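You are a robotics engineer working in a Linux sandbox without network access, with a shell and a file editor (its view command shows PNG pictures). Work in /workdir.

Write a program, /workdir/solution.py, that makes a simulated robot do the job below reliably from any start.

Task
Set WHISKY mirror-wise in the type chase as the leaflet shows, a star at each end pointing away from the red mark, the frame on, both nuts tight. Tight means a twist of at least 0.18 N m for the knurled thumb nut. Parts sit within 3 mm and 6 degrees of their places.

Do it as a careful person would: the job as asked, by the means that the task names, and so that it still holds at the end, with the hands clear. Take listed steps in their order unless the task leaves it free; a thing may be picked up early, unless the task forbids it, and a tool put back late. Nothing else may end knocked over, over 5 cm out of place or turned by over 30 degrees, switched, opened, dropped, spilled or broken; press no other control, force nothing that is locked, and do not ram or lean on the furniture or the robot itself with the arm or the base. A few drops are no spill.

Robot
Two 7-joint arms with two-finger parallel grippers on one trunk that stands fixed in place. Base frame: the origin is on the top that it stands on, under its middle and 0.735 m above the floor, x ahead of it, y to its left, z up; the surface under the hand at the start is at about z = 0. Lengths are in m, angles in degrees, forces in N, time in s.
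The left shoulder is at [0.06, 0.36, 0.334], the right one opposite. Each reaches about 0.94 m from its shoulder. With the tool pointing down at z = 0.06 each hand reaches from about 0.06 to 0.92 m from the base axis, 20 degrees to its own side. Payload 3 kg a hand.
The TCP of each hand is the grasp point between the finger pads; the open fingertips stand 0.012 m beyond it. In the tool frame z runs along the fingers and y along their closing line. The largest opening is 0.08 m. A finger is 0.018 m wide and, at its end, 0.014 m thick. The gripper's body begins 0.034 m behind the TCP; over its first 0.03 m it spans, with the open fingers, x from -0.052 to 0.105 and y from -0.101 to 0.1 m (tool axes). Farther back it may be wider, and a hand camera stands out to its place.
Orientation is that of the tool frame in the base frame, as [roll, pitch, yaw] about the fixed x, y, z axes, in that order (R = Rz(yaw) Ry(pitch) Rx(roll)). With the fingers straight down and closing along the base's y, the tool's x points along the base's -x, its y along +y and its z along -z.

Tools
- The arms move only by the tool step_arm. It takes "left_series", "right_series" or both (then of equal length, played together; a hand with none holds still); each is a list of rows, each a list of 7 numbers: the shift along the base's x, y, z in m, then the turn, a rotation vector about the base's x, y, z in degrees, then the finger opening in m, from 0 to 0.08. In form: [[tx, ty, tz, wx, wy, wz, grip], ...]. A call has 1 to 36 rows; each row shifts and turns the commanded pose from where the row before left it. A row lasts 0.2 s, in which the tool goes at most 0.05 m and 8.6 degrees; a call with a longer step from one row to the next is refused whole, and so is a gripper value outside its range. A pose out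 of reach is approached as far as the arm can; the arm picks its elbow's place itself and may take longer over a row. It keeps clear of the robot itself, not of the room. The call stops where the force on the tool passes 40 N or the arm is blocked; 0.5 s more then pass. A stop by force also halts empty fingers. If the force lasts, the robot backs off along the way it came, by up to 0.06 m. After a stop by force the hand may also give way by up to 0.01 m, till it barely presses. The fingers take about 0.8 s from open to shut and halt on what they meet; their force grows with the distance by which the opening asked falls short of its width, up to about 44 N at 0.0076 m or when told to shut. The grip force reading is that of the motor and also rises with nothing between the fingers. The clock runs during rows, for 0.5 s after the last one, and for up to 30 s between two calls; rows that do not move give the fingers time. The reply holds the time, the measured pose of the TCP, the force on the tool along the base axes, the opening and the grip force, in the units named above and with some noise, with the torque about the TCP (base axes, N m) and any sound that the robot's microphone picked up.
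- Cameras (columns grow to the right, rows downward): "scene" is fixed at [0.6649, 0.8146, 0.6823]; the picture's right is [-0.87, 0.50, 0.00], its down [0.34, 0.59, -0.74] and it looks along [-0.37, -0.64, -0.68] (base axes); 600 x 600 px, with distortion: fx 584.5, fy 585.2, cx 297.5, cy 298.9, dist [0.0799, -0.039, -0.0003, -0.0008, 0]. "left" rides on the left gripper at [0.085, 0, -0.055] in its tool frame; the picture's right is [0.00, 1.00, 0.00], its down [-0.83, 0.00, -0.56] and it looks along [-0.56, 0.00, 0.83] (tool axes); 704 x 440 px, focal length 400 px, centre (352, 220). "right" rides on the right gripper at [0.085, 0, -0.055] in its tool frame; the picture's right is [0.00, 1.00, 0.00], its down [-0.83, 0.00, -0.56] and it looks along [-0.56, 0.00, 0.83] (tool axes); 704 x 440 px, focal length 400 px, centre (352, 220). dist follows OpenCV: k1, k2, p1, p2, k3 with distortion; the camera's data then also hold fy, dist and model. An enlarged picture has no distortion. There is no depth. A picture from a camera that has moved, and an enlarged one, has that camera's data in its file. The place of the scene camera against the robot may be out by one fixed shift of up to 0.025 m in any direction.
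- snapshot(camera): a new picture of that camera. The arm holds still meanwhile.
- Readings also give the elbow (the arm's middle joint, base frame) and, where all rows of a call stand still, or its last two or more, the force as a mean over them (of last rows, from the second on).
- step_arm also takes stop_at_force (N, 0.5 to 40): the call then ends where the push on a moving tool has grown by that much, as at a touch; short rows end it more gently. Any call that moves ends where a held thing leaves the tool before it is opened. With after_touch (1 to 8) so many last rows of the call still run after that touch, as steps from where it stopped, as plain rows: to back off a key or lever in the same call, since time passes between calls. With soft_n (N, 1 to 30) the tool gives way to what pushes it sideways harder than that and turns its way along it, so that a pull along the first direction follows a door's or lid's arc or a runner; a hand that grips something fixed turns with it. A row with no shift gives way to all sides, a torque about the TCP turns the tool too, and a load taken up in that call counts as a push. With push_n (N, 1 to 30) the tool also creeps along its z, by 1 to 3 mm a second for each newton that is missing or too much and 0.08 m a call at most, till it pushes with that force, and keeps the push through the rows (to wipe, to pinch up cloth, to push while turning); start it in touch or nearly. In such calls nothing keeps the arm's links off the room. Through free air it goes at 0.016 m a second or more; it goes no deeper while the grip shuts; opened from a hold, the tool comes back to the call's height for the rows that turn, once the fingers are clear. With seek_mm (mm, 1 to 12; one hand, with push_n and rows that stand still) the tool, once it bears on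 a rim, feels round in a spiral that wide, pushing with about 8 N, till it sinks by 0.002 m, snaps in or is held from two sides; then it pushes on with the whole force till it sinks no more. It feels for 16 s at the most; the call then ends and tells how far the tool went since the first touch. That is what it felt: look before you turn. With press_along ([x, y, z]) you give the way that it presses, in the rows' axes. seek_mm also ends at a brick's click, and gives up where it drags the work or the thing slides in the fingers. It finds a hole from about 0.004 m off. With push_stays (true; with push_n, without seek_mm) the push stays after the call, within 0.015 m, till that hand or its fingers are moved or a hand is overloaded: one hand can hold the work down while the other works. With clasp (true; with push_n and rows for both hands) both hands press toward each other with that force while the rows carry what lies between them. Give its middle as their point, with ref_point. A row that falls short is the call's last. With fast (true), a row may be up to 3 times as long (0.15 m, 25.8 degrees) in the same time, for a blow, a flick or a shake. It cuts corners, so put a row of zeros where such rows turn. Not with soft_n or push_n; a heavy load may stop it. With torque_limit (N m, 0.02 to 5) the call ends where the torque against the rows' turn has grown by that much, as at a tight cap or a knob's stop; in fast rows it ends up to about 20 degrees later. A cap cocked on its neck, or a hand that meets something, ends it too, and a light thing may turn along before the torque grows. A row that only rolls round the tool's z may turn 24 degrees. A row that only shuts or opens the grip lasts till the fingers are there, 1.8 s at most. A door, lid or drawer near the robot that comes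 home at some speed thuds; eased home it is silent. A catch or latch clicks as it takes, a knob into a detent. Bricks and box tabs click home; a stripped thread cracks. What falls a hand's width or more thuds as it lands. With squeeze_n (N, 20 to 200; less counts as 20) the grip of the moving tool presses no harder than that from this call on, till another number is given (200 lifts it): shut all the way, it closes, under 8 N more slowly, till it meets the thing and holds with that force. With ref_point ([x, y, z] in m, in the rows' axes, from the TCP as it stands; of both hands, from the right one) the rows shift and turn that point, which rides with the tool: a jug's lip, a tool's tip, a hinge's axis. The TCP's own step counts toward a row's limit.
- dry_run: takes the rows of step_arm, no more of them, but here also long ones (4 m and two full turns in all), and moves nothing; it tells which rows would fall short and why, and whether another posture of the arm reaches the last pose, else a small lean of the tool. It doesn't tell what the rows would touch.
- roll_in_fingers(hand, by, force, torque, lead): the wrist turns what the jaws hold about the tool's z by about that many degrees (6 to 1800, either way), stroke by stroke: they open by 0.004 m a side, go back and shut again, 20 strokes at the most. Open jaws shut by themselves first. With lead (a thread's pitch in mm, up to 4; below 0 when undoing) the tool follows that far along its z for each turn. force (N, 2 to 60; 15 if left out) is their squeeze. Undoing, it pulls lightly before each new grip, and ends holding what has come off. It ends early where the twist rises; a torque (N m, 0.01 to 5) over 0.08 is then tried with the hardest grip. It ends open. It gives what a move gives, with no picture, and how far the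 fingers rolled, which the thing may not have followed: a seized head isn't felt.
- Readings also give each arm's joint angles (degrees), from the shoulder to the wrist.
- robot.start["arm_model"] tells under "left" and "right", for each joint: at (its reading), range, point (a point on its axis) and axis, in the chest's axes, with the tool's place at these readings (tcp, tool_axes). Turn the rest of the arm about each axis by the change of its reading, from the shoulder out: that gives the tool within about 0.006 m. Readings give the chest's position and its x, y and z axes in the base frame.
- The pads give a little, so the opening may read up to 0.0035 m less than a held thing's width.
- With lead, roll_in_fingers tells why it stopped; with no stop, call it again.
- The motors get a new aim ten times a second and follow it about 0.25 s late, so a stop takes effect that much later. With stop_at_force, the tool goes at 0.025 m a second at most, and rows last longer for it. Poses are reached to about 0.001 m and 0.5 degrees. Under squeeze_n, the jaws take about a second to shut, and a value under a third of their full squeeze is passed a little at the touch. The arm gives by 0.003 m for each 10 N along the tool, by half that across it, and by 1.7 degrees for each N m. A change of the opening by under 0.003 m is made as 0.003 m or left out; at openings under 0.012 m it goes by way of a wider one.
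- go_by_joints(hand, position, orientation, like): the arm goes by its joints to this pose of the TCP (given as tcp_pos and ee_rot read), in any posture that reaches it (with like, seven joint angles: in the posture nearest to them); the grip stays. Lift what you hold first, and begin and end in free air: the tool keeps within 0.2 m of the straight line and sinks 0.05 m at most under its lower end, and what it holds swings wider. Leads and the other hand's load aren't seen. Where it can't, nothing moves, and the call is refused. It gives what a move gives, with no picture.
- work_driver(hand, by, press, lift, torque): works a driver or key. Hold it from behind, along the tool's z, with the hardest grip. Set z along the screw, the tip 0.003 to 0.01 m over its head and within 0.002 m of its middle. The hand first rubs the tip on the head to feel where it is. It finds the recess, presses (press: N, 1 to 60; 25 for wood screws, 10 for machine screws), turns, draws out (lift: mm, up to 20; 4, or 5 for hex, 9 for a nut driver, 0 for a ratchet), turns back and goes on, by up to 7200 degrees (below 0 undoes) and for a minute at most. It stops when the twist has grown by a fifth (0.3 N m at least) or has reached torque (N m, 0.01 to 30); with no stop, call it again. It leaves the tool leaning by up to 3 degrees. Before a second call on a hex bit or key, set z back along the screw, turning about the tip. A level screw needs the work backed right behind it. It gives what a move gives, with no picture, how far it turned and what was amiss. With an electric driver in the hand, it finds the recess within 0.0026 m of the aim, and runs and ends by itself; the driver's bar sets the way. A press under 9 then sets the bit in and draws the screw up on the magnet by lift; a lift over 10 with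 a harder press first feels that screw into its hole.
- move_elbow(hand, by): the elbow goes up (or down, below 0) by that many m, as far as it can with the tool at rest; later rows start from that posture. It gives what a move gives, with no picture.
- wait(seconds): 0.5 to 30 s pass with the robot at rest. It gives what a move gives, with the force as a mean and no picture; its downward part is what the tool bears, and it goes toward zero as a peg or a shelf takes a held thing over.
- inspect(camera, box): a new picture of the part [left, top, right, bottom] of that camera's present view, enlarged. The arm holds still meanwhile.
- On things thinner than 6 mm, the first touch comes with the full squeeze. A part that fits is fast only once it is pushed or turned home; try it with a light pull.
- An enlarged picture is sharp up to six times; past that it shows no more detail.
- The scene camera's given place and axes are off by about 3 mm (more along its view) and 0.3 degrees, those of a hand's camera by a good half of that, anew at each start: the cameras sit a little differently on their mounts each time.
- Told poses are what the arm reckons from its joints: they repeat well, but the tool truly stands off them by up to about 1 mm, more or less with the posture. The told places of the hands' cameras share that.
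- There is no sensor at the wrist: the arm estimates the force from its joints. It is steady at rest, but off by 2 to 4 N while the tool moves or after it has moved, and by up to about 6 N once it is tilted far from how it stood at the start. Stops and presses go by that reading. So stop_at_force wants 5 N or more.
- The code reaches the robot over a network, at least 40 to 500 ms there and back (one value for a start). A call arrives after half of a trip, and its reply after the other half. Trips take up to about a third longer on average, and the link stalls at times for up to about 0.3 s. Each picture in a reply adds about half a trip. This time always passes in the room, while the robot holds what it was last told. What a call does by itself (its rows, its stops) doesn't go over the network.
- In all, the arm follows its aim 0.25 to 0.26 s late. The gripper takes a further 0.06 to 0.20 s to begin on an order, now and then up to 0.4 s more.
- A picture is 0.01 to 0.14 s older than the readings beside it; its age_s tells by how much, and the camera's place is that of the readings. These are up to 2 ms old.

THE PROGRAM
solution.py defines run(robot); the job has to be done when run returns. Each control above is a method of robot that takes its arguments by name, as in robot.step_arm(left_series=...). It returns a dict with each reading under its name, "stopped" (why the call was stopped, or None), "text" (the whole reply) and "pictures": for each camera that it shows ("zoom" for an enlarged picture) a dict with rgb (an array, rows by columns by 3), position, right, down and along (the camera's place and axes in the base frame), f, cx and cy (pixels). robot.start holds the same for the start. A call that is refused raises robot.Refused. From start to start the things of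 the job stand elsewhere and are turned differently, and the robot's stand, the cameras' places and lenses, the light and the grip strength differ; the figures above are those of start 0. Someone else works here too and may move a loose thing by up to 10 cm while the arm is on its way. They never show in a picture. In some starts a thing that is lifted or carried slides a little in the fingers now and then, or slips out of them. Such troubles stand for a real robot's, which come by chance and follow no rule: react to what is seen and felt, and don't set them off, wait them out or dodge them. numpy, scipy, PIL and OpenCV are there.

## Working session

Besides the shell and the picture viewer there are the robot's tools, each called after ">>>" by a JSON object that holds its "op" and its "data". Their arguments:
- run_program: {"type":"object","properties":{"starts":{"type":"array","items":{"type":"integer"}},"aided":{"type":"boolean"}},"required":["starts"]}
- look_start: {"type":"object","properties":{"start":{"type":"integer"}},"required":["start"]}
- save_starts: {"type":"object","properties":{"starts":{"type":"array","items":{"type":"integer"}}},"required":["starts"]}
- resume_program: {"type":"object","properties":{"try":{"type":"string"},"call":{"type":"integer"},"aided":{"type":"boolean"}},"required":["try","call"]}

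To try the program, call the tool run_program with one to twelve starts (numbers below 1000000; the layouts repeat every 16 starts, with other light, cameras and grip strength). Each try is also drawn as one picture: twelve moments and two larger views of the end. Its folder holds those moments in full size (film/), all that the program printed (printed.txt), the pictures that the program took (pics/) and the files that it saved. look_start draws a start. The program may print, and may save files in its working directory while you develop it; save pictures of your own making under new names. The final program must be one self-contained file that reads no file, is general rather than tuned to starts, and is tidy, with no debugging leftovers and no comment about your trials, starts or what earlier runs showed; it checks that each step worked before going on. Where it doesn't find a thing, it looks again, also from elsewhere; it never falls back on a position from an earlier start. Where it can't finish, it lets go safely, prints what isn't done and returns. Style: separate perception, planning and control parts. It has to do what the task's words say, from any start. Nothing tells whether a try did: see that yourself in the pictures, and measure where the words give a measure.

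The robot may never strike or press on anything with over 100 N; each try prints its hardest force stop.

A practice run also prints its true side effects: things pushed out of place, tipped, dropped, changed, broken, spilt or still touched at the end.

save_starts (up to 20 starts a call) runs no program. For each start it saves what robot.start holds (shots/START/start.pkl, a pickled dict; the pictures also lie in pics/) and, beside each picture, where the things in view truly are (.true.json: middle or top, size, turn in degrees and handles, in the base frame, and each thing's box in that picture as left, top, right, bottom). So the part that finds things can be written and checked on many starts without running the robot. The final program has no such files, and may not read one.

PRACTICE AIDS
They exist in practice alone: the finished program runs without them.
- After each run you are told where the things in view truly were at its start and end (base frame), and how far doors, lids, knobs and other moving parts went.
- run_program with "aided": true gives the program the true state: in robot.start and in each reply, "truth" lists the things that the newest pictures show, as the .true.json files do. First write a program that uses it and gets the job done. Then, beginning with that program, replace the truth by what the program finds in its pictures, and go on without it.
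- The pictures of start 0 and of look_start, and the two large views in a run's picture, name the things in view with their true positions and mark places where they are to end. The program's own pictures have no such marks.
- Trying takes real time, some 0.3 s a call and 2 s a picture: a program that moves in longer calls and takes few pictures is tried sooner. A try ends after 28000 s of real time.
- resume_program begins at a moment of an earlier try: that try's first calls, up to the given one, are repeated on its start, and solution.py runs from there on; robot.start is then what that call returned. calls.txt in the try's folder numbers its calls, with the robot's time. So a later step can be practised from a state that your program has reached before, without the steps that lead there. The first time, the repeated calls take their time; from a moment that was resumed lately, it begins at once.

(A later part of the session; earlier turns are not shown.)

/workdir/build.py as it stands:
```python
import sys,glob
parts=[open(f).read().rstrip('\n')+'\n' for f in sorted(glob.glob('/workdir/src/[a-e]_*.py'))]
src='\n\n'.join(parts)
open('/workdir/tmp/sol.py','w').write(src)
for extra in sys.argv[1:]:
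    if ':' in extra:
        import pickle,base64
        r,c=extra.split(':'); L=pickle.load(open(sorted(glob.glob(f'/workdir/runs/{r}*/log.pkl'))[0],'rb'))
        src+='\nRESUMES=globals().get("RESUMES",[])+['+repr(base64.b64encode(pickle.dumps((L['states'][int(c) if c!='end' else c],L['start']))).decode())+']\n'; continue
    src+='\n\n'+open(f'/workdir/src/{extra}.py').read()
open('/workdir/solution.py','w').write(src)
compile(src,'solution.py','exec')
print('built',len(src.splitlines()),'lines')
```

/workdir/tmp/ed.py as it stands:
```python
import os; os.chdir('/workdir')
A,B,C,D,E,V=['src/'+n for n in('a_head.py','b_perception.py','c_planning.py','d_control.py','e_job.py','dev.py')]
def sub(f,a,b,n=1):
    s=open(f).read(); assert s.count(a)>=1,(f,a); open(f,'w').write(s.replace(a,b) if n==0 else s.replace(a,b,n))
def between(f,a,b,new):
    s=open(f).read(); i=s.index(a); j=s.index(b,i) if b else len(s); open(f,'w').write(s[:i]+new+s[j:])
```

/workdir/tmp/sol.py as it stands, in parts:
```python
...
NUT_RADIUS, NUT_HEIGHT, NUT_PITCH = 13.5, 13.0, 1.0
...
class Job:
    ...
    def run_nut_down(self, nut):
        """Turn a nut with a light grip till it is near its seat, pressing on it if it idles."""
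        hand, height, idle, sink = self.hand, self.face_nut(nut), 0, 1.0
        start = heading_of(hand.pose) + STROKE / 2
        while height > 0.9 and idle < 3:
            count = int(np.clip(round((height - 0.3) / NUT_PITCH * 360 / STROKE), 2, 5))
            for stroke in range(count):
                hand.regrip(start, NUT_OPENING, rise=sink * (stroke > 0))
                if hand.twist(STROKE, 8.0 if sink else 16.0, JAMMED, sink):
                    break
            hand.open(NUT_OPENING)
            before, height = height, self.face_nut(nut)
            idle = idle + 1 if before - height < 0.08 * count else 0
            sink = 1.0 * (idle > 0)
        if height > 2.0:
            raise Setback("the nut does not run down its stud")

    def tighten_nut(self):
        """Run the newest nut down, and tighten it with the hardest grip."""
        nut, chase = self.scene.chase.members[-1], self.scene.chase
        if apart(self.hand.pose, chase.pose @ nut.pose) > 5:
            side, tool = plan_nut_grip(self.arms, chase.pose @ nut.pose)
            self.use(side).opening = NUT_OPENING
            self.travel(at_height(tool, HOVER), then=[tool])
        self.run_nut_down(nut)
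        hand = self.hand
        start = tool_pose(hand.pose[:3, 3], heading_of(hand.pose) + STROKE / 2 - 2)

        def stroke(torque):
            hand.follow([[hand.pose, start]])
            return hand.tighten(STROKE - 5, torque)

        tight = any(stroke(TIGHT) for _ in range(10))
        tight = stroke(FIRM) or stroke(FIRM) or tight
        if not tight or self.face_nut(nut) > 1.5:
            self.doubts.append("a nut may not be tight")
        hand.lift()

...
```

```bash
cd /workdir; grep -h -o "stopped in row.*" runs/042_*/log.txt | sed -e 's/row [0-9]*//; s/[0-9.]\+/N/g' | cut -c1-120 | sort | uniq -c; n=$(grep -n "twist.*stopped" runs/042_start35/log.txt | cut -d: -f1); echo $n; grep -n -B3 -A3 "twist.*stopped" runs/042_start35/log.txt | sed -e 's/<run_nut_down<tighten_nut//' | cut -c1-330
```

```text
      1 stopped in  (left hand): it sank and bears again, or is held from two sides; the commanded pose is now the measured one
     17 stopped in  (left hand): the force on the tool changed by as much as was asked; the commanded pose now lies on the row's
      1 stopped in  (left hand): the force on the tool passed its limit at N N (the readings are from after the stop); the comma
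      2 stopped in  (left hand): the torque grew by the amount asked; the commanded pose is now the measured one
     10 stopped in  (right hand): the force on the tool changed by as much as was asked; the commanded pose now lies on the row'
606 614 622
603-#531 1080s l regrip n7 [487.3 399.6  47. ] h89.7 p-0.2 F[-0.2, 0.2, -2.0] Tz0.1 w26.0 q[8, 18, -10, 149, 13, 13, 75]  
604-#532 1082s l twist n6 [486.9 400.1  47.1] h9.7 p-0.3 F[-0.6, -1.0, -1.5] Tz0.0 w25.7 q[-13, 18, 6, 149, -9, 13, 11]  
605-#533 1085s l regrip n7 [487.3 399.8  47.1] h89.7 p-0.2 F[-1.0, -0.3, 0.3] Tz0.21 w26.0 q[6, 18, -9, 149, 12, 13, 76]  
606:#534 1087s l twist n6 [486.5 400.1  46.9] h33.6 p-0.3 F[-0.3, 0.4, -3.4] Tz0.16 w26.0 q[-6, 18, 0, 150, -2, 13, 30]  stopped in row 5 (left hand): the force on the tool passed its limit at 40 N (the readings are from after the stop); the commanded pose is now the measured one
607-#535 1089s l open n1 [486.5 400.1  46.9] h33.6 p-0.3 F[0.6, 0.5, -3.5] Tz-0.02 w34.0 q[-6, 18, 0, 150, -2, 13, 30]  
608-#536 1090s l follow<face_nut<run_nut_down n5 [486.5 400.2  46.9] h49.3 p0.0 F[1.4, 1.0, -0.3] Tz0.01 w34.0 q[-3, 18, -1, 150, 3, 12, 41]  
609-#537 view 79 look<face_nut<run_nut_down f400
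--
611-   fit130 nut measure_member<face_nut<run_nut_down move [-0.11 -0.18 -0.35 -0.07  0.06 -0.  ] support [0.85 0.84 0.88 0.54 0.6  0.  ] truth 0.0 -0.6 0.9 yaw -3.1 tilt 0
612-#538 1092s l feel_to<face_nut<run_nut_down n3 [486.8 400.   47. ] h50.1 p0.1 F[0.6, -1.1, -2.3] Tz0.09 w34.0 q[-2, 18, -2, 149, 3, 13, 43]  
613-#539 1094s l regrip n5 [487.  400.1  46.8] h89.8 p-0.1 F[-0.5, 0.9, -1.8] Tz0.01 w26.0 q[7, 18, -10, 149, 12, 14, 75]  
614:#540 1096s l twist n11 [486.9 400.1  46.7] h66.2 p0.0 F[-0.1, 1.4, 0.3] Tz0.14 w25.7 q[2, 18, -6, 149, 7, 14, 56]  stopped in row 5 (left hand): the torque grew by the amount asked; the commanded pose is now the measured one
615-#541 1097s l open n1 [486.9 400.1  46.7] h66.2 p0.0 F[0.7, 1.7, -0.5] Tz0.08 w33.8 q[2, 18, -6, 149, 7, 14, 56]  
616-#542 1099s l follow<face_nut<run_nut_down n5 [486.8 400.   46.4] h50.1 p0.2 F[1.1, -2.1, -2.8] Tz0.02 w33.8 q[-2, 18, -3, 149, 4, 13, 42]  
617-#543 view 80 look<face_nut<run_nut_down f400
--
619-   fit132 nut measure_member<face_nut<run_nut_down move [-0.05 -0.11 -0.03  0.02  0.02  0.  ] support [0.87 0.86 0.9  0.56 0.61 0.  ] truth 0.0 -0.3 1.1 yaw -4.1 tilt 0
620-#544 1101s l feel_to<face_nut<run_nut_down n3 [486.9 400.8  47.7] h49.7 p-0.3 F[2.5, -1.2, -1.4] Tz0.02 w33.8 q[-2, 18, -3, 150, 3, 13, 42]  
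621-#545 1103s l regrip n5 [487.1 400.6  47.1] h89.6 p0.0 F[-0.1, 1.3, -0.7] Tz-0.02 w26.0 q[8, 18, -10, 149, 14, 14, 74]  
622:#546 1106s l twist n11 [487.5 400.8  47. ] h37.5 p-0.3 F[1.7, 1.6, -3.2] Tz0.12 w25.7 q[-4, 18, -1, 150, 1, 12, 32]  stopped in row 7 (left hand): the torque grew by the amount asked; the commanded pose is now the measured one
623-#547 1107s l open n1 [487.5 400.7  46.9] h37.6 p-0.3 F[1.1, 1.2, -3.2] Tz0.2 w33.8 q[-4, 18, -1, 150, 1, 12, 32]  
624-#548 1109s l follow<face_nut<run_nut_down n5 [487.5 400.4  46.7] h50.0 p0.0 F[0.1, 0.6, -1.8] Tz0.25 w33.8 q[-1, 18, -3, 149, 4, 13, 41]  
625-#549 view 81 look<face_nut<run_nut_down f400
```

```bash
cd /workdir; cat > tmp/e33.py <<'EOF'
from ed import *
sub(E,"while height > 0.9 and idle < 3:","while height > 1.3 and idle < 3:")
sub(E,"round((height - 0.3) / NUT_PITCH","round((height - 0.9) / NUT_PITCH")
sub(E,"for _ in range(10))","for _ in range(14))")
EOF
(cd tmp; python3 e33.py); python3 build.py dev
```

```text
built 2289 lines
```

>>> {"op": "run_program", "data": {"starts": [38,36,40,41,42,43,44,45,46,47,54,59], "aided": true}}

```text
start 38: the program ran to its end; ended at 1099 s after 544 calls; force stops 0; side effects: none; picture: runs/043_start38/film.png
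truly, at the start (base frame, m): steel type chase middle [0.457, 0.282, 0.022], turned -138.0 degrees; brass star type middle [0.305, 0.339, 0.019], turned 31.0 degrees; brass letter y type middle [0.3, 0.264, 0.019], turned 141.0 degrees; brass letter k type middle [0.625, 0.471, 0.019], turned 145.0 degrees; brass letter s type middle [0.359, 0.316, 0.019], turned -166.0 degrees; brass letter i type middle [0.367, 0.428, 0.019], turned -67.0 degrees; brass letter h type middle [0.295, 0.183, 0.019], turned 139.0 degrees; brass letter w type middle [0.289, 0.405, 0.019], turned 75.0 degrees; brass star type middle [0.429, 0.517, 0.019], turned 117.0 degrees; orange clamp frame middle [0.592, 0.281, 0.018], turned -135.0 degrees; knurled thumb nut middle [0.451, 0.148, 0.007], turned 136.0 degrees; knurled thumb nut middle [0.332, 0.081, 0.007], turned 119.0 degrees; strap stamp leaflet middle [0.637, 0.097, 0.133], turned -133.0 degrees; frame rest middle [0.592, 0.281, 0.007], turned -135.0 degrees; small carton of rivets middle [0.543, -0.178, 0.025], turned -131.0 degrees; small carton of burrs middle [0.488, -0.234, 0.033], turned -136.0 degrees
truly, at the end (base frame, m): steel type chase middle [0.457, 0.283, 0.022], turned -137.0 degrees; brass star type middle [0.395, 0.239, 0.029], turned -137.0 degrees; brass letter y type middle [0.488, 0.327, 0.029], turned -137.0 degrees; brass letter k type middle [0.473, 0.313, 0.029], turned -137.0 degrees; brass letter s type middle [0.459, 0.3, 0.029], turned 43.0 degrees; brass letter i type middle [0.448, 0.289, 0.029], turned 43.0 degrees; brass letter h type middle [0.434, 0.276, 0.029], turned -137.0 degrees; brass letter w type middle [0.414, 0.258, 0.029], turned -137.0 degrees; brass star type middle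 [0.504, 0.343, 0.029], turned -137.0 degrees; orange clamp frame middle [0.451, 0.291, 0.026], turned 43.0 degrees; knurled thumb nut middle [0.368, 0.214, 0.037], turned -155.0 degrees; knurled thumb nut middle [0.532, 0.369, 0.037], turned -78.0 degrees
Setback: the star slipped out of the fingers.
Done: the line is set, the frame is on and both nuts are tight.

start 36: the program ran to its end; ended at 1261 s after 623 calls; force stops 0; side effects: none; picture: runs/043_start36/film.png
truly, at the start (base frame, m): steel type chase middle [0.423, 0.261, 0.022], turned -138.0 degrees; brass star type middle [0.269, 0.26, 0.019], turned 14.0 degrees; brass letter y type middle [0.189, 0.287, 0.019], turned 105.0 degrees; brass letter k type middle [0.445, 0.406, 0.019], turned 171.0 degrees; brass letter s type middle [0.253, 0.407, 0.019], turned 65.0 degrees; brass letter i type middle [0.229, 0.363, 0.019], turned -24.0 degrees; brass letter h type middle [0.118, 0.206, 0.019], turned -152.0 degrees; brass letter w type middle [0.37, 0.435, 0.019], turned 45.0 degrees; brass star type middle [0.327, 0.529, 0.019], turned -173.0 degrees; orange clamp frame middle [0.497, 0.177, 0.018], turned -139.0 degrees; knurled thumb nut middle [0.226, 0.169, 0.007], turned 22.0 degrees; strap stamp leaflet middle [0.602, 0.008, 0.133], turned -137.0 degrees; frame rest middle [0.497, 0.177, 0.007], turned -139.0 degrees
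truly, at the end (base frame, m): steel type chase middle [0.421, 0.261, 0.022], turned -138.0 degrees; brass star type middle [0.358, 0.219, 0.029], turned -138.0 degrees; brass letter y type middle [0.453, 0.305, 0.029], turned -138.0 degrees; brass letter k type middle [0.437, 0.291, 0.029], turned -138.0 degrees; brass letter s type middle [0.423, 0.278, 0.029], turned 42.0 degrees; brass letter i type middle [0.411, 0.267, 0.029], turned 42.0 degrees; brass letter h type middle [0.397, 0.254, 0.029], turned -138.0 degrees; brass letter w type middle [0.377, 0.236, 0.029], turned -138.0 degrees; brass star type middle [0.47, 0.32, 0.029], turned -138.0 degrees; orange clamp frame middle [0.414, 0.268, 0.026], turned 42.0 degrees; knurled thumb nut middle [0.497, 0.346, 0.037], turned 156.0 degrees; knurled thumb nut middle [0.33, 0.194, 0.037], turned -134.0 degrees
Done: the line is set, the frame is on and both nuts are tight.

start 40: the program ran to its end; ended at 1407 s after 663 calls; force stops 0; side effects: none; picture: runs/043_start40/film.png
truly, at the start (base frame, m): steel type chase middle [0.331, 0.16, 0.022], turned -136.0 degrees; brass star type middle [0.216, 0.228, 0.019], turned -102.0 degrees; brass letter y type middle [0.12, 0.136, 0.019], turned 54.0 degrees; brass letter k type middle [0.364, 0.319, 0.019], turned -28.0 degrees; brass letter s type middle [0.256, 0.194, 0.019], turned 136.0 degrees; brass letter i type middle [0.405, 0.366, 0.019], turned -121.0 degrees; brass letter h type middle [0.148, -0.072, 0.019], turned -121.0 degrees; brass letter w type middle [0.3, 0.261, 0.019], turned -54.0 degrees; orange clamp frame middle [0.471, 0.103, 0.018], turned -133.0 degrees; knurled thumb nut middle [0.293,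 -0.03, 0.007], turned -1.0 degrees; knurled thumb nut middle [0.206, -0.101, 0.007], turned -68.0 degrees; strap stamp leaflet middle [0.601, -0.006, 0.133], turned -135.0 degrees; frame rest middle [0.471, 0.103, 0.007], turned -133.0 degrees
truly, at the end (base frame, m): steel type chase middle [0.33, 0.161, 0.022], turned -136.0 degrees; brass star type middle [0.268, 0.117, 0.029], turned -136.0 degrees; brass letter y type middle [0.36, 0.205, 0.029], turned -136.0 degrees; brass letter k type middle [0.345, 0.191, 0.029], turned -136.0 degrees; brass letter s type middle [0.331, 0.178, 0.029], turned -136.0 degrees; brass letter i type middle [0.32, 0.167, 0.029], turned -136.0 degrees; brass letter h type middle [0.306, 0.154, 0.029], turned 44.0 degrees; brass letter w type middle [0.287, 0.135, 0.029], turned -136.0 degrees; brass star type middle [0.377, 0.221, 0.029], turned -136.0 degrees; orange clamp frame middle [0.322, 0.168, 0.026], turned -136.0 degrees; knurled thumb nut middle [0.24, 0.091, 0.037], turned 161.0 degrees; knurled thumb nut middle [0.404, 0.247, 0.037], turned -59.0 degrees
Setback: the I slipped out of the fingers.
Setback: the star is not where it was.
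Done: the line is set, the frame is on and both nuts are tight.

start 41: the program ran to its end; ended at 1125 s after 555 calls; force stops 0; side effects: none; picture: runs/043_start41/film.png
truly, at the start (base frame, m): steel type chase middle [0.359, 0.189, 0.022], turned -135.0 degrees; brass star type middle [0.124, 0.19, 0.019], turned 150.0 degrees; brass letter y type middle [0.159, 0.226, 0.019], turned 9.0 degrees; brass letter k type middle [0.4, 0.407, 0.019], turned 68.0 degrees; brass letter s type middle [0.252, 0.318, 0.019], turned 73.0 degrees; brass letter i type middle [0.311, 0.395, 0.019], turned -12.0 degrees; brass letter h type middle [0.222, 0.051, 0.019], turned -43.0 degrees; brass letter w type middle [0.282, 0.274, 0.019], turned -25.0 degrees; brass star type middle [0.303, 0.474, 0.019], turned 79.0 degrees; orange clamp frame middle [0.481, 0.171, 0.018], turned -132.0 degrees; knurled thumb nut middle [0.356, 0.064, 0.007], turned -146.0 degrees; knurled thumb nut middle [0.322, -0.053, 0.007], turned 108.0 degrees; strap stamp leaflet middle [0.601, 0.035, 0.133], turned -140.0 degrees; frame rest middle [0.481, 0.171, 0.007], turned -132.0 degrees; small carton of burrs middle [0.382, -0.34, 0.033], turned -136.0 degrees
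truly, at the end (base frame, m): steel type chase middle [0.359, 0.189, 0.022], turned -135.0 degrees; brass star type middle [0.298, 0.143, 0.029], turned -135.0 degrees; brass letter y type middle [0.388, 0.233, 0.029], turned -135.0 degrees; brass letter k type middle [0.373, 0.219, 0.029], turned -135.0 degrees; brass letter s type middle [0.359, 0.205, 0.029], turned 45.0 degrees; brass letter i type middle [0.349, 0.194, 0.029], turned -135.0 degrees; brass letter h type middle [0.335, 0.18, 0.029], turned 45.0 degrees; brass letter w type middle [0.316, 0.161, 0.029], turned -135.0 degrees; brass star type middle [0.404, 0.25, 0.029], turned -135.0 degrees; orange clamp frame middle [0.351, 0.195, 0.026], turned 45.0 degrees; knurled thumb nut middle [0.271, 0.116, 0.037], turned 30.0 degrees; knurled thumb nut middle [0.431, 0.277, 0.037], turned 110.0 degrees
Setback: the fingers did not get the S.
Done: the line is set, the frame is on and both nuts are tight.

start 42: the program ran to its end; ended at 963 s after 472 calls; force stops 1, the hardest at 40 N; side effects: none; picture: runs/043_start42/film.png
truly, at the start (base frame, m): steel type chase middle [0.414, 0.23, 0.022], turned -133.0 degrees; brass star type middle [0.279, 0.381, 0.019], turned -140.0 degrees; brass letter y type middle [0.273, 0.22, 0.019], turned 42.0 degrees; brass letter k type middle [0.516, 0.378, 0.019], turned -84.0 degrees; brass letter s type middle [0.251, 0.273, 0.019], turned 135.0 degrees; brass letter i type middle [0.353, 0.348, 0.019], turned -125.0 degrees; brass letter h type middle [0.248, 0.071, 0.019], turned -85.0 degrees; brass letter w type middle [0.332, 0.279, 0.019], turned -154.0 degrees; brass star type middle [0.352, 0.405, 0.019],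 turned 32.0 degrees; orange clamp frame middle [0.502, 0.18, 0.018], turned -135.0 degrees; knurled thumb nut middle [0.357, 0.058, 0.007], turned 154.0 degrees; knurled thumb nut middle [0.311, -0.018, 0.007], turned 163.0 degrees; strap stamp leaflet middle [0.617, 0.038, 0.133], turned -128.0 degrees; frame rest middle [0.502, 0.18, 0.007], turned -135.0 degrees
truly, at the end (base frame, m): steel type chase middle [0.413, 0.231, 0.022], turned -133.0 degrees; brass star type middle [0.354, 0.183, 0.029], turned -133.0 degrees; brass letter y type middle [0.441, 0.277, 0.029], turned -133.0 degrees; brass letter k type middle [0.427, 0.261, 0.029], turned -133.0 degrees; brass letter s type middle [0.413, 0.248, 0.029], turned -133.0 degrees; brass letter i type middle [0.403, 0.236, 0.029], turned 47.0 degrees; brass letter h type middle [0.39, 0.222, 0.029], turned -133.0 degrees; brass letter w type middle [0.371, 0.203, 0.029], turned -133.0 degrees; brass star type middle [0.456, 0.294, 0.029], turned -133.0 degrees; orange clamp frame middle [0.405, 0.238, 0.026], turned 46.0 degrees; knurled thumb nut middle [0.328, 0.156, 0.037], turned -28.0 degrees; knurled thumb nut middle [0.482, 0.321, 0.037], turned 135.0 degrees
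Done: the line is set, the frame is on and both nuts are tight.

start 43: the program ran to its end; ended at 955 s after 617 calls; force stops 0; side effects: none; picture: runs/043_start43/film.png
truly, at the start (base frame, m): steel type chase middle [0.386, 0.2, 0.022], turned -134.0 degrees; brass star type middle [0.212, 0.212, 0.019], turned 27.0 degrees; brass letter y type middle [0.237, 0.339, 0.019], turned -138.0 degrees; brass letter k type middle [0.394, 0.479, 0.019], turned 102.0 degrees; brass letter s type middle [0.297, 0.284, 0.019], turned 126.0 degrees; brass letter i type middle [0.373, 0.358, 0.019], turned 106.0 degrees; brass letter h type middle [0.21, 0.29, 0.019], turned -29.0 degrees; brass letter w type middle [0.271, 0.378, 0.019], turned -38.0 degrees; brass star type middle [0.338, 0.422, 0.019], turned -171.0 degrees; orange clamp frame middle [0.525, 0.186, 0.018], turned -123.0 degrees; knurled thumb nut middle [0.326, -0.035, 0.007], turned -147.0 degrees; strap stamp leaflet middle [0.608, 0.034, 0.133], turned -135.0 degrees; frame rest middle [0.525, 0.186, 0.007], turned -123.0 degrees
truly, at the end (base frame, m): steel type chase middle [0.386, 0.2, 0.022], turned -134.0 degrees; brass star type middle [0.325, 0.154, 0.03], turned -134.0 degrees; brass letter y type middle [0.415, 0.245, 0.03], turned -134.0 degrees; brass letter k type middle [0.4, 0.23, 0.03], turned -134.0 degrees; brass letter s type middle [0.387, 0.216, 0.03], turned -134.0 degrees; brass letter i type middle [0.376, 0.205, 0.03], turned -134.0 degrees; brass letter h type middle [0.362, 0.191, 0.03], turned 46.0 degrees; brass letter w type middle [0.344, 0.172, 0.03], turned -134.0 degrees; brass star type middle [0.43, 0.26, 0.03], turned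 -135.0 degrees; orange clamp frame middle [0.211, 0.036, 0.004], turned 115.0 degrees; knurled thumb nut middle [0.326, -0.035, 0.007], turned -147.0 degrees; knurled thumb nut middle [0.238, 0.1, 0.007], turned -72.0 degrees
Setback: the K slipped out of the fingers.
Setback: the frame slipped out of the fingers.
Setback: the frame slipped out of the fingers.
Setback: the fingers met something beside the frame.
Setback: no frame was found that a hand can take.
Setback: no frame was found that a hand can take.
Setback: no frame was found that a hand can take.
Setback: no frame was found that a hand can take.
Unfinished: too many setbacks; not done: fitting part 9 (frame), fitting part 10 (nut), tightening part 10, fitting part 11 (nut), tightening part 11.

start 44: the program ran to its end; ended at 1015 s after 488 calls; force stops 0; side effects: none; picture: runs/043_start44/film.png
truly, at the start (base frame, m): steel type chase middle [0.381, 0.245, 0.022], turned -135.0 degrees; brass star type middle [0.272, 0.289, 0.019], turned 27.0 degrees; brass letter y type middle [0.258, 0.237, 0.019], turned -40.0 degrees; brass letter k type middle [0.539, 0.387, 0.019], turned 114.0 degrees; brass letter s type middle [0.235, 0.324, 0.019], turned -32.0 degrees; brass letter i type middle [0.36, 0.372, 0.019], turned -102.0 degrees; brass letter h type middle [0.256, 0.119, 0.019], turned 30.0 degrees; brass letter w type middle [0.343, 0.319, 0.019], turned -159.0 degrees; brass star type middle [0.35, 0.479, 0.019], turned -105.0 degrees; orange clamp frame middle [0.56, 0.26, 0.018], turned -121.0 degrees; knurled thumb nut middle [0.344, 0.027, 0.007], turned 150.0 degrees; knurled thumb nut middle [0.174, 0.116, 0.007], turned 176.0 degrees; strap stamp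 leaflet middle [0.639, 0.075, 0.133], turned -132.0 degrees; frame rest middle [0.56, 0.26, 0.007], turned -121.0 degrees; small carton of rivets middle [0.472, -0.249, 0.025], turned -131.0 degrees
truly, at the end (base frame, m): steel type chase middle [0.382, 0.245, 0.022], turned -133.0 degrees; brass star type middle [0.323, 0.197, 0.029], turned -133.0 degrees; brass letter y type middle [0.41, 0.29, 0.029], turned -134.0 degrees; brass letter k type middle [0.396, 0.275, 0.029], turned -133.0 degrees; brass letter s type middle [0.383, 0.261, 0.029], turned -134.0 degrees; brass letter i type middle [0.372, 0.25, 0.029], turned 46.0 degrees; brass letter h type middle [0.359, 0.236, 0.029], turned -134.0 degrees; brass letter w type middle [0.341, 0.216, 0.029], turned -134.0 degrees; brass star type middle [0.426, 0.306, 0.029], turned -133.0 degrees; orange clamp frame middle [0.374, 0.251, 0.026], turned 46.0 degrees; knurled thumb nut middle [0.452, 0.334, 0.037], turned 122.0 degrees; knurled thumb nut middle [0.296, 0.17, 0.037], turned -126.0 degrees
Done: the line is set, the frame is on and both nuts are tight.

start 45: the program ran to its end; ended at 1170 s after 542 calls; force stops 0; side effects: none; picture: runs/043_start45/film.png
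truly, at the start (base frame, m): steel type chase middle [0.359, 0.189, 0.022], turned -135.0 degrees; brass star type middle [0.204, 0.189, 0.019], turned -110.0 degrees; brass letter k type middle [0.423, 0.413, 0.019], turned -112.0 degrees; brass letter s type middle [0.318, 0.27, 0.019], turned 31.0 degrees; brass letter i type middle [0.235, 0.266, 0.019], turned 47.0 degrees; brass letter w type middle [0.347, 0.388, 0.019], turned 0.0 degrees; brass star type middle [0.404, 0.35, 0.019], turned -116.0 degrees; orange clamp frame middle [0.492, 0.17, 0.018], turned -133.0 degrees; knurled thumb nut middle [0.339, 0.023, 0.007], turned 137.0 degrees; knurled thumb nut middle [0.229, -0.015, 0.007], turned 102.0 degrees; strap stamp leaflet middle [0.621, 0.004, 0.133], turned -136.0 degrees; frame rest middle [0.492, 0.17, 0.007], turned -133.0 degrees; small carton of rivets middle [0.437, -0.284, 0.025], turned -131.0 degrees
truly, at the end (base frame, m): steel type chase middle [0.359, 0.189, 0.022], turned -135.0 degrees; brass star type middle [0.298, 0.143, 0.029], turned -135.0 degrees; brass letter y type middle [0.388, 0.234, 0.029], turned -135.0 degrees; brass letter k type middle [0.373, 0.219, 0.029], turned -135.0 degrees; brass letter s type middle [0.36, 0.205, 0.029], turned -135.0 degrees; brass letter i type middle [0.349, 0.194, 0.029], turned 45.0 degrees; brass letter h type middle [0.336, 0.181, 0.029], turned -135.0 degrees; brass letter w type middle [0.317, 0.162, 0.029], turned -135.0 degrees; brass star type middle [0.404, 0.25, 0.029], turned -135.0 degrees; orange clamp frame middle [0.351, 0.196, 0.026], turned 45.0 degrees; knurled thumb nut middle [0.272, 0.117, 0.037], turned -68.0 degrees; knurled thumb nut middle [0.431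, 0.277, 0.037], turned 163.0 degrees
Setback: the fingers did not get the I.
Setback: the nut slipped out of the fingers.
Done: the line is set, the frame is on and both nuts are tight.

start 46: the program ran to its end; ended at 1235 s after 650 calls; force stops 0; side effects: none; picture: runs/043_start46/film.png
truly, at the start (base frame, m): steel type chase middle [0.358, 0.187, 0.022], turned -132.0 degrees; brass star type middle [0.189, 0.172, 0.019], turned -109.0 degrees; brass letter y type middle [0.248, 0.2, 0.019], turned -136.0 degrees; brass letter k type middle [0.466, 0.374, 0.019], turned 15.0 degrees; brass letter s type middle [0.186, 0.092, 0.019], turned -28.0 degrees; brass letter i type middle [0.299, 0.278, 0.019], turned 7.0 degrees; brass letter h type middle [0.096, 0.135, 0.019], turned 62.0 degrees; brass letter w type middle [0.236, 0.295, 0.019], turned 109.0 degrees; brass star type middle [0.403, 0.409, 0.019], turned 41.0 degrees; orange clamp frame middle [0.533, 0.19, 0.018], turned -127.0 degrees; knurled thumb nut middle [0.302, -0.051, 0.007], turned -139.0 degrees; knurled thumb nut middle [0.369, -0.034, 0.007], turned 166.0 degrees; strap stamp leaflet middle [0.611, 0.0, 0.133], turned -135.0 degrees; frame rest middle [0.533, 0.19, 0.007], turned -127.0 degrees
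truly, at the end (base frame, m): steel type chase middle [0.357, 0.188, 0.022], turned -132.0 degrees; brass star type middle [0.299, 0.139, 0.029], turned -132.0 degrees; brass letter y type middle [0.384, 0.234, 0.029], turned -132.0 degrees; brass letter k type middle [0.37, 0.219, 0.029], turned -132.0 degrees; brass letter s type middle [0.357, 0.204, 0.029], turned 48.0 degrees; brass letter i type middle [0.347, 0.193, 0.029], turned -132.0 degrees; brass letter h type middle [0.334, 0.178, 0.029], turned 48.0 degrees; brass letter w type middle [0.316, 0.158, 0.029], turned -132.0 degrees; brass star type middle [0.399, 0.251, 0.029], turned -132.0 degrees; orange clamp frame middle [0.35, 0.195, 0.026], turned 48.0 degrees; knurled thumb nut middle [0.273, 0.111, 0.037], turned 66.0 degrees; knurled thumb nut middle [0.424, 0.28, 0.037], turned 94.0 degrees
Setback: the fingers did not get the K.
Setback: the Y slipped out of the fingers.
Setback: the Y slipped out of the fingers.
Done: the line is set, the frame is on and both nuts are tight.

start 47: the program ran to its end; ended at 1159 s after 532 calls; force stops 0; side effects: none; picture: runs/043_start47/film.png
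truly, at the start (base frame, m): steel type chase middle [0.413, 0.268, 0.022], turned -137.0 degrees; brass star type middle [0.246, 0.394, 0.019], turned -18.0 degrees; brass letter y type middle [0.246, 0.239, 0.019], turned 56.0 degrees; brass letter k type middle [0.428, 0.573, 0.019], turned -162.0 degrees; brass letter s type middle [0.303, 0.301, 0.019], turned -32.0 degrees; brass letter i type middle [0.305, 0.377, 0.019], turned 134.0 degrees; brass letter h type middle [0.234, 0.126, 0.019], turned 7.0 degrees; brass letter w type middle [0.355, 0.355, 0.019], turned 4.0 degrees; brass star type middle [0.344, 0.49, 0.019], turned -21.0 degrees; orange clamp frame middle [0.507, 0.224, 0.018], turned -138.0 degrees; knurled thumb nut middle [0.407, 0.079, 0.007], turned -120.0 degrees; knurled thumb nut middle [0.305, 0.095, 0.007], turned 177.0 degrees; strap stamp leaflet middle [0.636, 0.063, 0.133], turned -143.0 degrees; frame rest middle [0.507, 0.224, 0.007], turned -138.0 degrees
truly, at the end (base frame, m): steel type chase middle [0.411, 0.269, 0.022], turned -137.0 degrees; brass star type middle [0.349, 0.225, 0.029], turned -137.0 degrees; brass letter y type middle [0.442, 0.313, 0.029], turned -136.0 degrees; brass letter k type middle [0.427, 0.299, 0.029], turned -137.0 degrees; brass letter s type middle [0.413, 0.285, 0.029], turned 43.0 degrees; brass letter i type middle [0.402, 0.275, 0.029], turned -137.0 degrees; brass letter h type middle [0.387, 0.262, 0.029], turned -137.0 degrees; brass letter w type middle [0.368, 0.243, 0.029], turned -137.0 degrees; brass star type middle [0.459, 0.328, 0.029], turned -137.0 degrees; orange clamp frame middle [0.404, 0.276, 0.026], turned 43.0 degrees; knurled thumb nut middle [0.486,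 0.355, 0.037], turned -2.0 degrees; knurled thumb nut middle [0.321, 0.2, 0.037], turned -31.0 degrees
Setback: the fingers did not get the W.
Done: the line is set, the frame is on and both nuts are tight.

start 54: the program ran to its end; ended at 988 s after 462 calls; force stops 0; side effects: none; picture: runs/043_start54/film.png
truly, at the start (base frame, m): steel type chase middle [0.457, 0.282, 0.022], turned -138.0 degrees; brass star type middle [0.305, 0.339, 0.019], turned 31.0 degrees; brass letter y type middle [0.3, 0.264, 0.019], turned 141.0 degrees; brass letter k type middle [0.625, 0.471, 0.019], turned 145.0 degrees; brass letter s type middle [0.359, 0.316, 0.019], turned -166.0 degrees; brass letter i type middle [0.367, 0.428, 0.019], turned -67.0 degrees; brass letter h type middle [0.295, 0.183, 0.019], turned 139.0 degrees; brass letter w type middle [0.289, 0.405, 0.019], turned 75.0 degrees; brass star type middle [0.429, 0.517, 0.019], turned 117.0 degrees; orange clamp frame middle [0.592, 0.281, 0.018], turned -135.0 degrees; knurled thumb nut middle [0.451, 0.148, 0.007], turned 136.0 degrees; knurled thumb nut middle [0.332, 0.081, 0.007], turned 119.0 degrees; strap stamp leaflet middle [0.637, 0.097, 0.133], turned -133.0 degrees; small carton of rivets middle [0.543, -0.178, 0.025], turned -131.0 degrees; frame rest middle [0.592, 0.281, 0.007], turned -135.0 degrees
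truly, at the end (base frame, m): steel type chase middle [0.454, 0.283, 0.022], turned -138.0 degrees; brass star type middle [0.391, 0.24, 0.029], turned -138.0 degrees; brass letter y type middle [0.485, 0.326, 0.029], turned -138.0 degrees; brass letter k type middle [0.47, 0.312, 0.029], turned -138.0 degrees; brass letter s type middle [0.456, 0.299, 0.029], turned 42.0 degrees; brass letter i type middle [0.445, 0.289, 0.029], turned 42.0 degrees; brass letter h type middle [0.43, 0.276, 0.029], turned -138.0 degrees; brass letter w type middle [0.411, 0.258, 0.029], turned -138.0 degrees; brass star type middle [0.501, 0.341, 0.029], turned -138.0 degrees; orange clamp frame middle [0.447, 0.29, 0.026], turned 42.0 degrees; knurled thumb nut middle [0.363, 0.215, 0.037], turned -133.0 degrees; knurled thumb nut middle [0.53, 0.367, 0.037], turned 145.0 degrees
Done: the line is set, the frame is on and both nuts are tight.

start 59: the program ran to its end; ended at 1286 s after 611 calls; force stops 0; side effects: none; picture: runs/043_start59/film.png
truly, at the start (base frame, m): steel type chase middle [0.386, 0.199, 0.022], turned -135.0 degrees; brass star type middle [0.212, 0.212, 0.019], turned 27.0 degrees; brass letter y type middle [0.237, 0.339, 0.019], turned -138.0 degrees; brass letter k type middle [0.395, 0.479, 0.019], turned 102.0 degrees; brass letter s type middle [0.298, 0.284, 0.019], turned 126.0 degrees; brass letter i type middle [0.373, 0.358, 0.019], turned 106.0 degrees; brass letter h type middle [0.21, 0.29, 0.019], turned -29.0 degrees; brass letter w type middle [0.271, 0.378, 0.019], turned -38.0 degrees; brass star type middle [0.338, 0.422, 0.019], turned -171.0 degrees; orange clamp frame middle [0.525, 0.185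, 0.018], turned -123.0 degrees; knurled thumb nut middle [0.326, -0.035, 0.007], turned -147.0 degrees; knurled thumb nut middle [0.238, 0.1, 0.007], turned -72.0 degrees; strap stamp leaflet middle [0.608, 0.034, 0.133], turned -135.0 degrees; frame rest middle [0.525, 0.185, 0.007], turned -123.0 degrees; small carton of burrs middle [0.417, -0.304, 0.033], turned -136.0 degrees
truly, at the end (base frame, m): steel type chase middle [0.386, 0.2, 0.022], turned -134.0 degrees; brass star type middle [0.325, 0.153, 0.029], turned -134.0 degrees; brass letter y type middle [0.414, 0.245, 0.029], turned -134.0 degrees; brass letter k type middle [0.4, 0.23, 0.029], turned -134.0 degrees; brass letter s type middle [0.386, 0.216, 0.029], turned -134.0 degrees; brass letter i type middle [0.376, 0.205, 0.029], turned -134.0 degrees; brass letter h type middle [0.362, 0.191, 0.029], turned 46.0 degrees; brass letter w type middle [0.344, 0.172, 0.029], turned -134.0 degrees; brass star type middle [0.43, 0.261, 0.029], turned -134.0 degrees; orange clamp frame middle [0.378, 0.207, 0.026], turned -134.0 degrees; knurled thumb nut middle [0.457, 0.288, 0.037], turned -155.0 degrees; knurled thumb nut middle [0.299, 0.126, 0.037], turned -1.0 degrees
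Setback: the fingers did not get the H.
Setback: the H slipped out of the fingers.
Done: the line is set, the frame is on and both nuts are tight.
```

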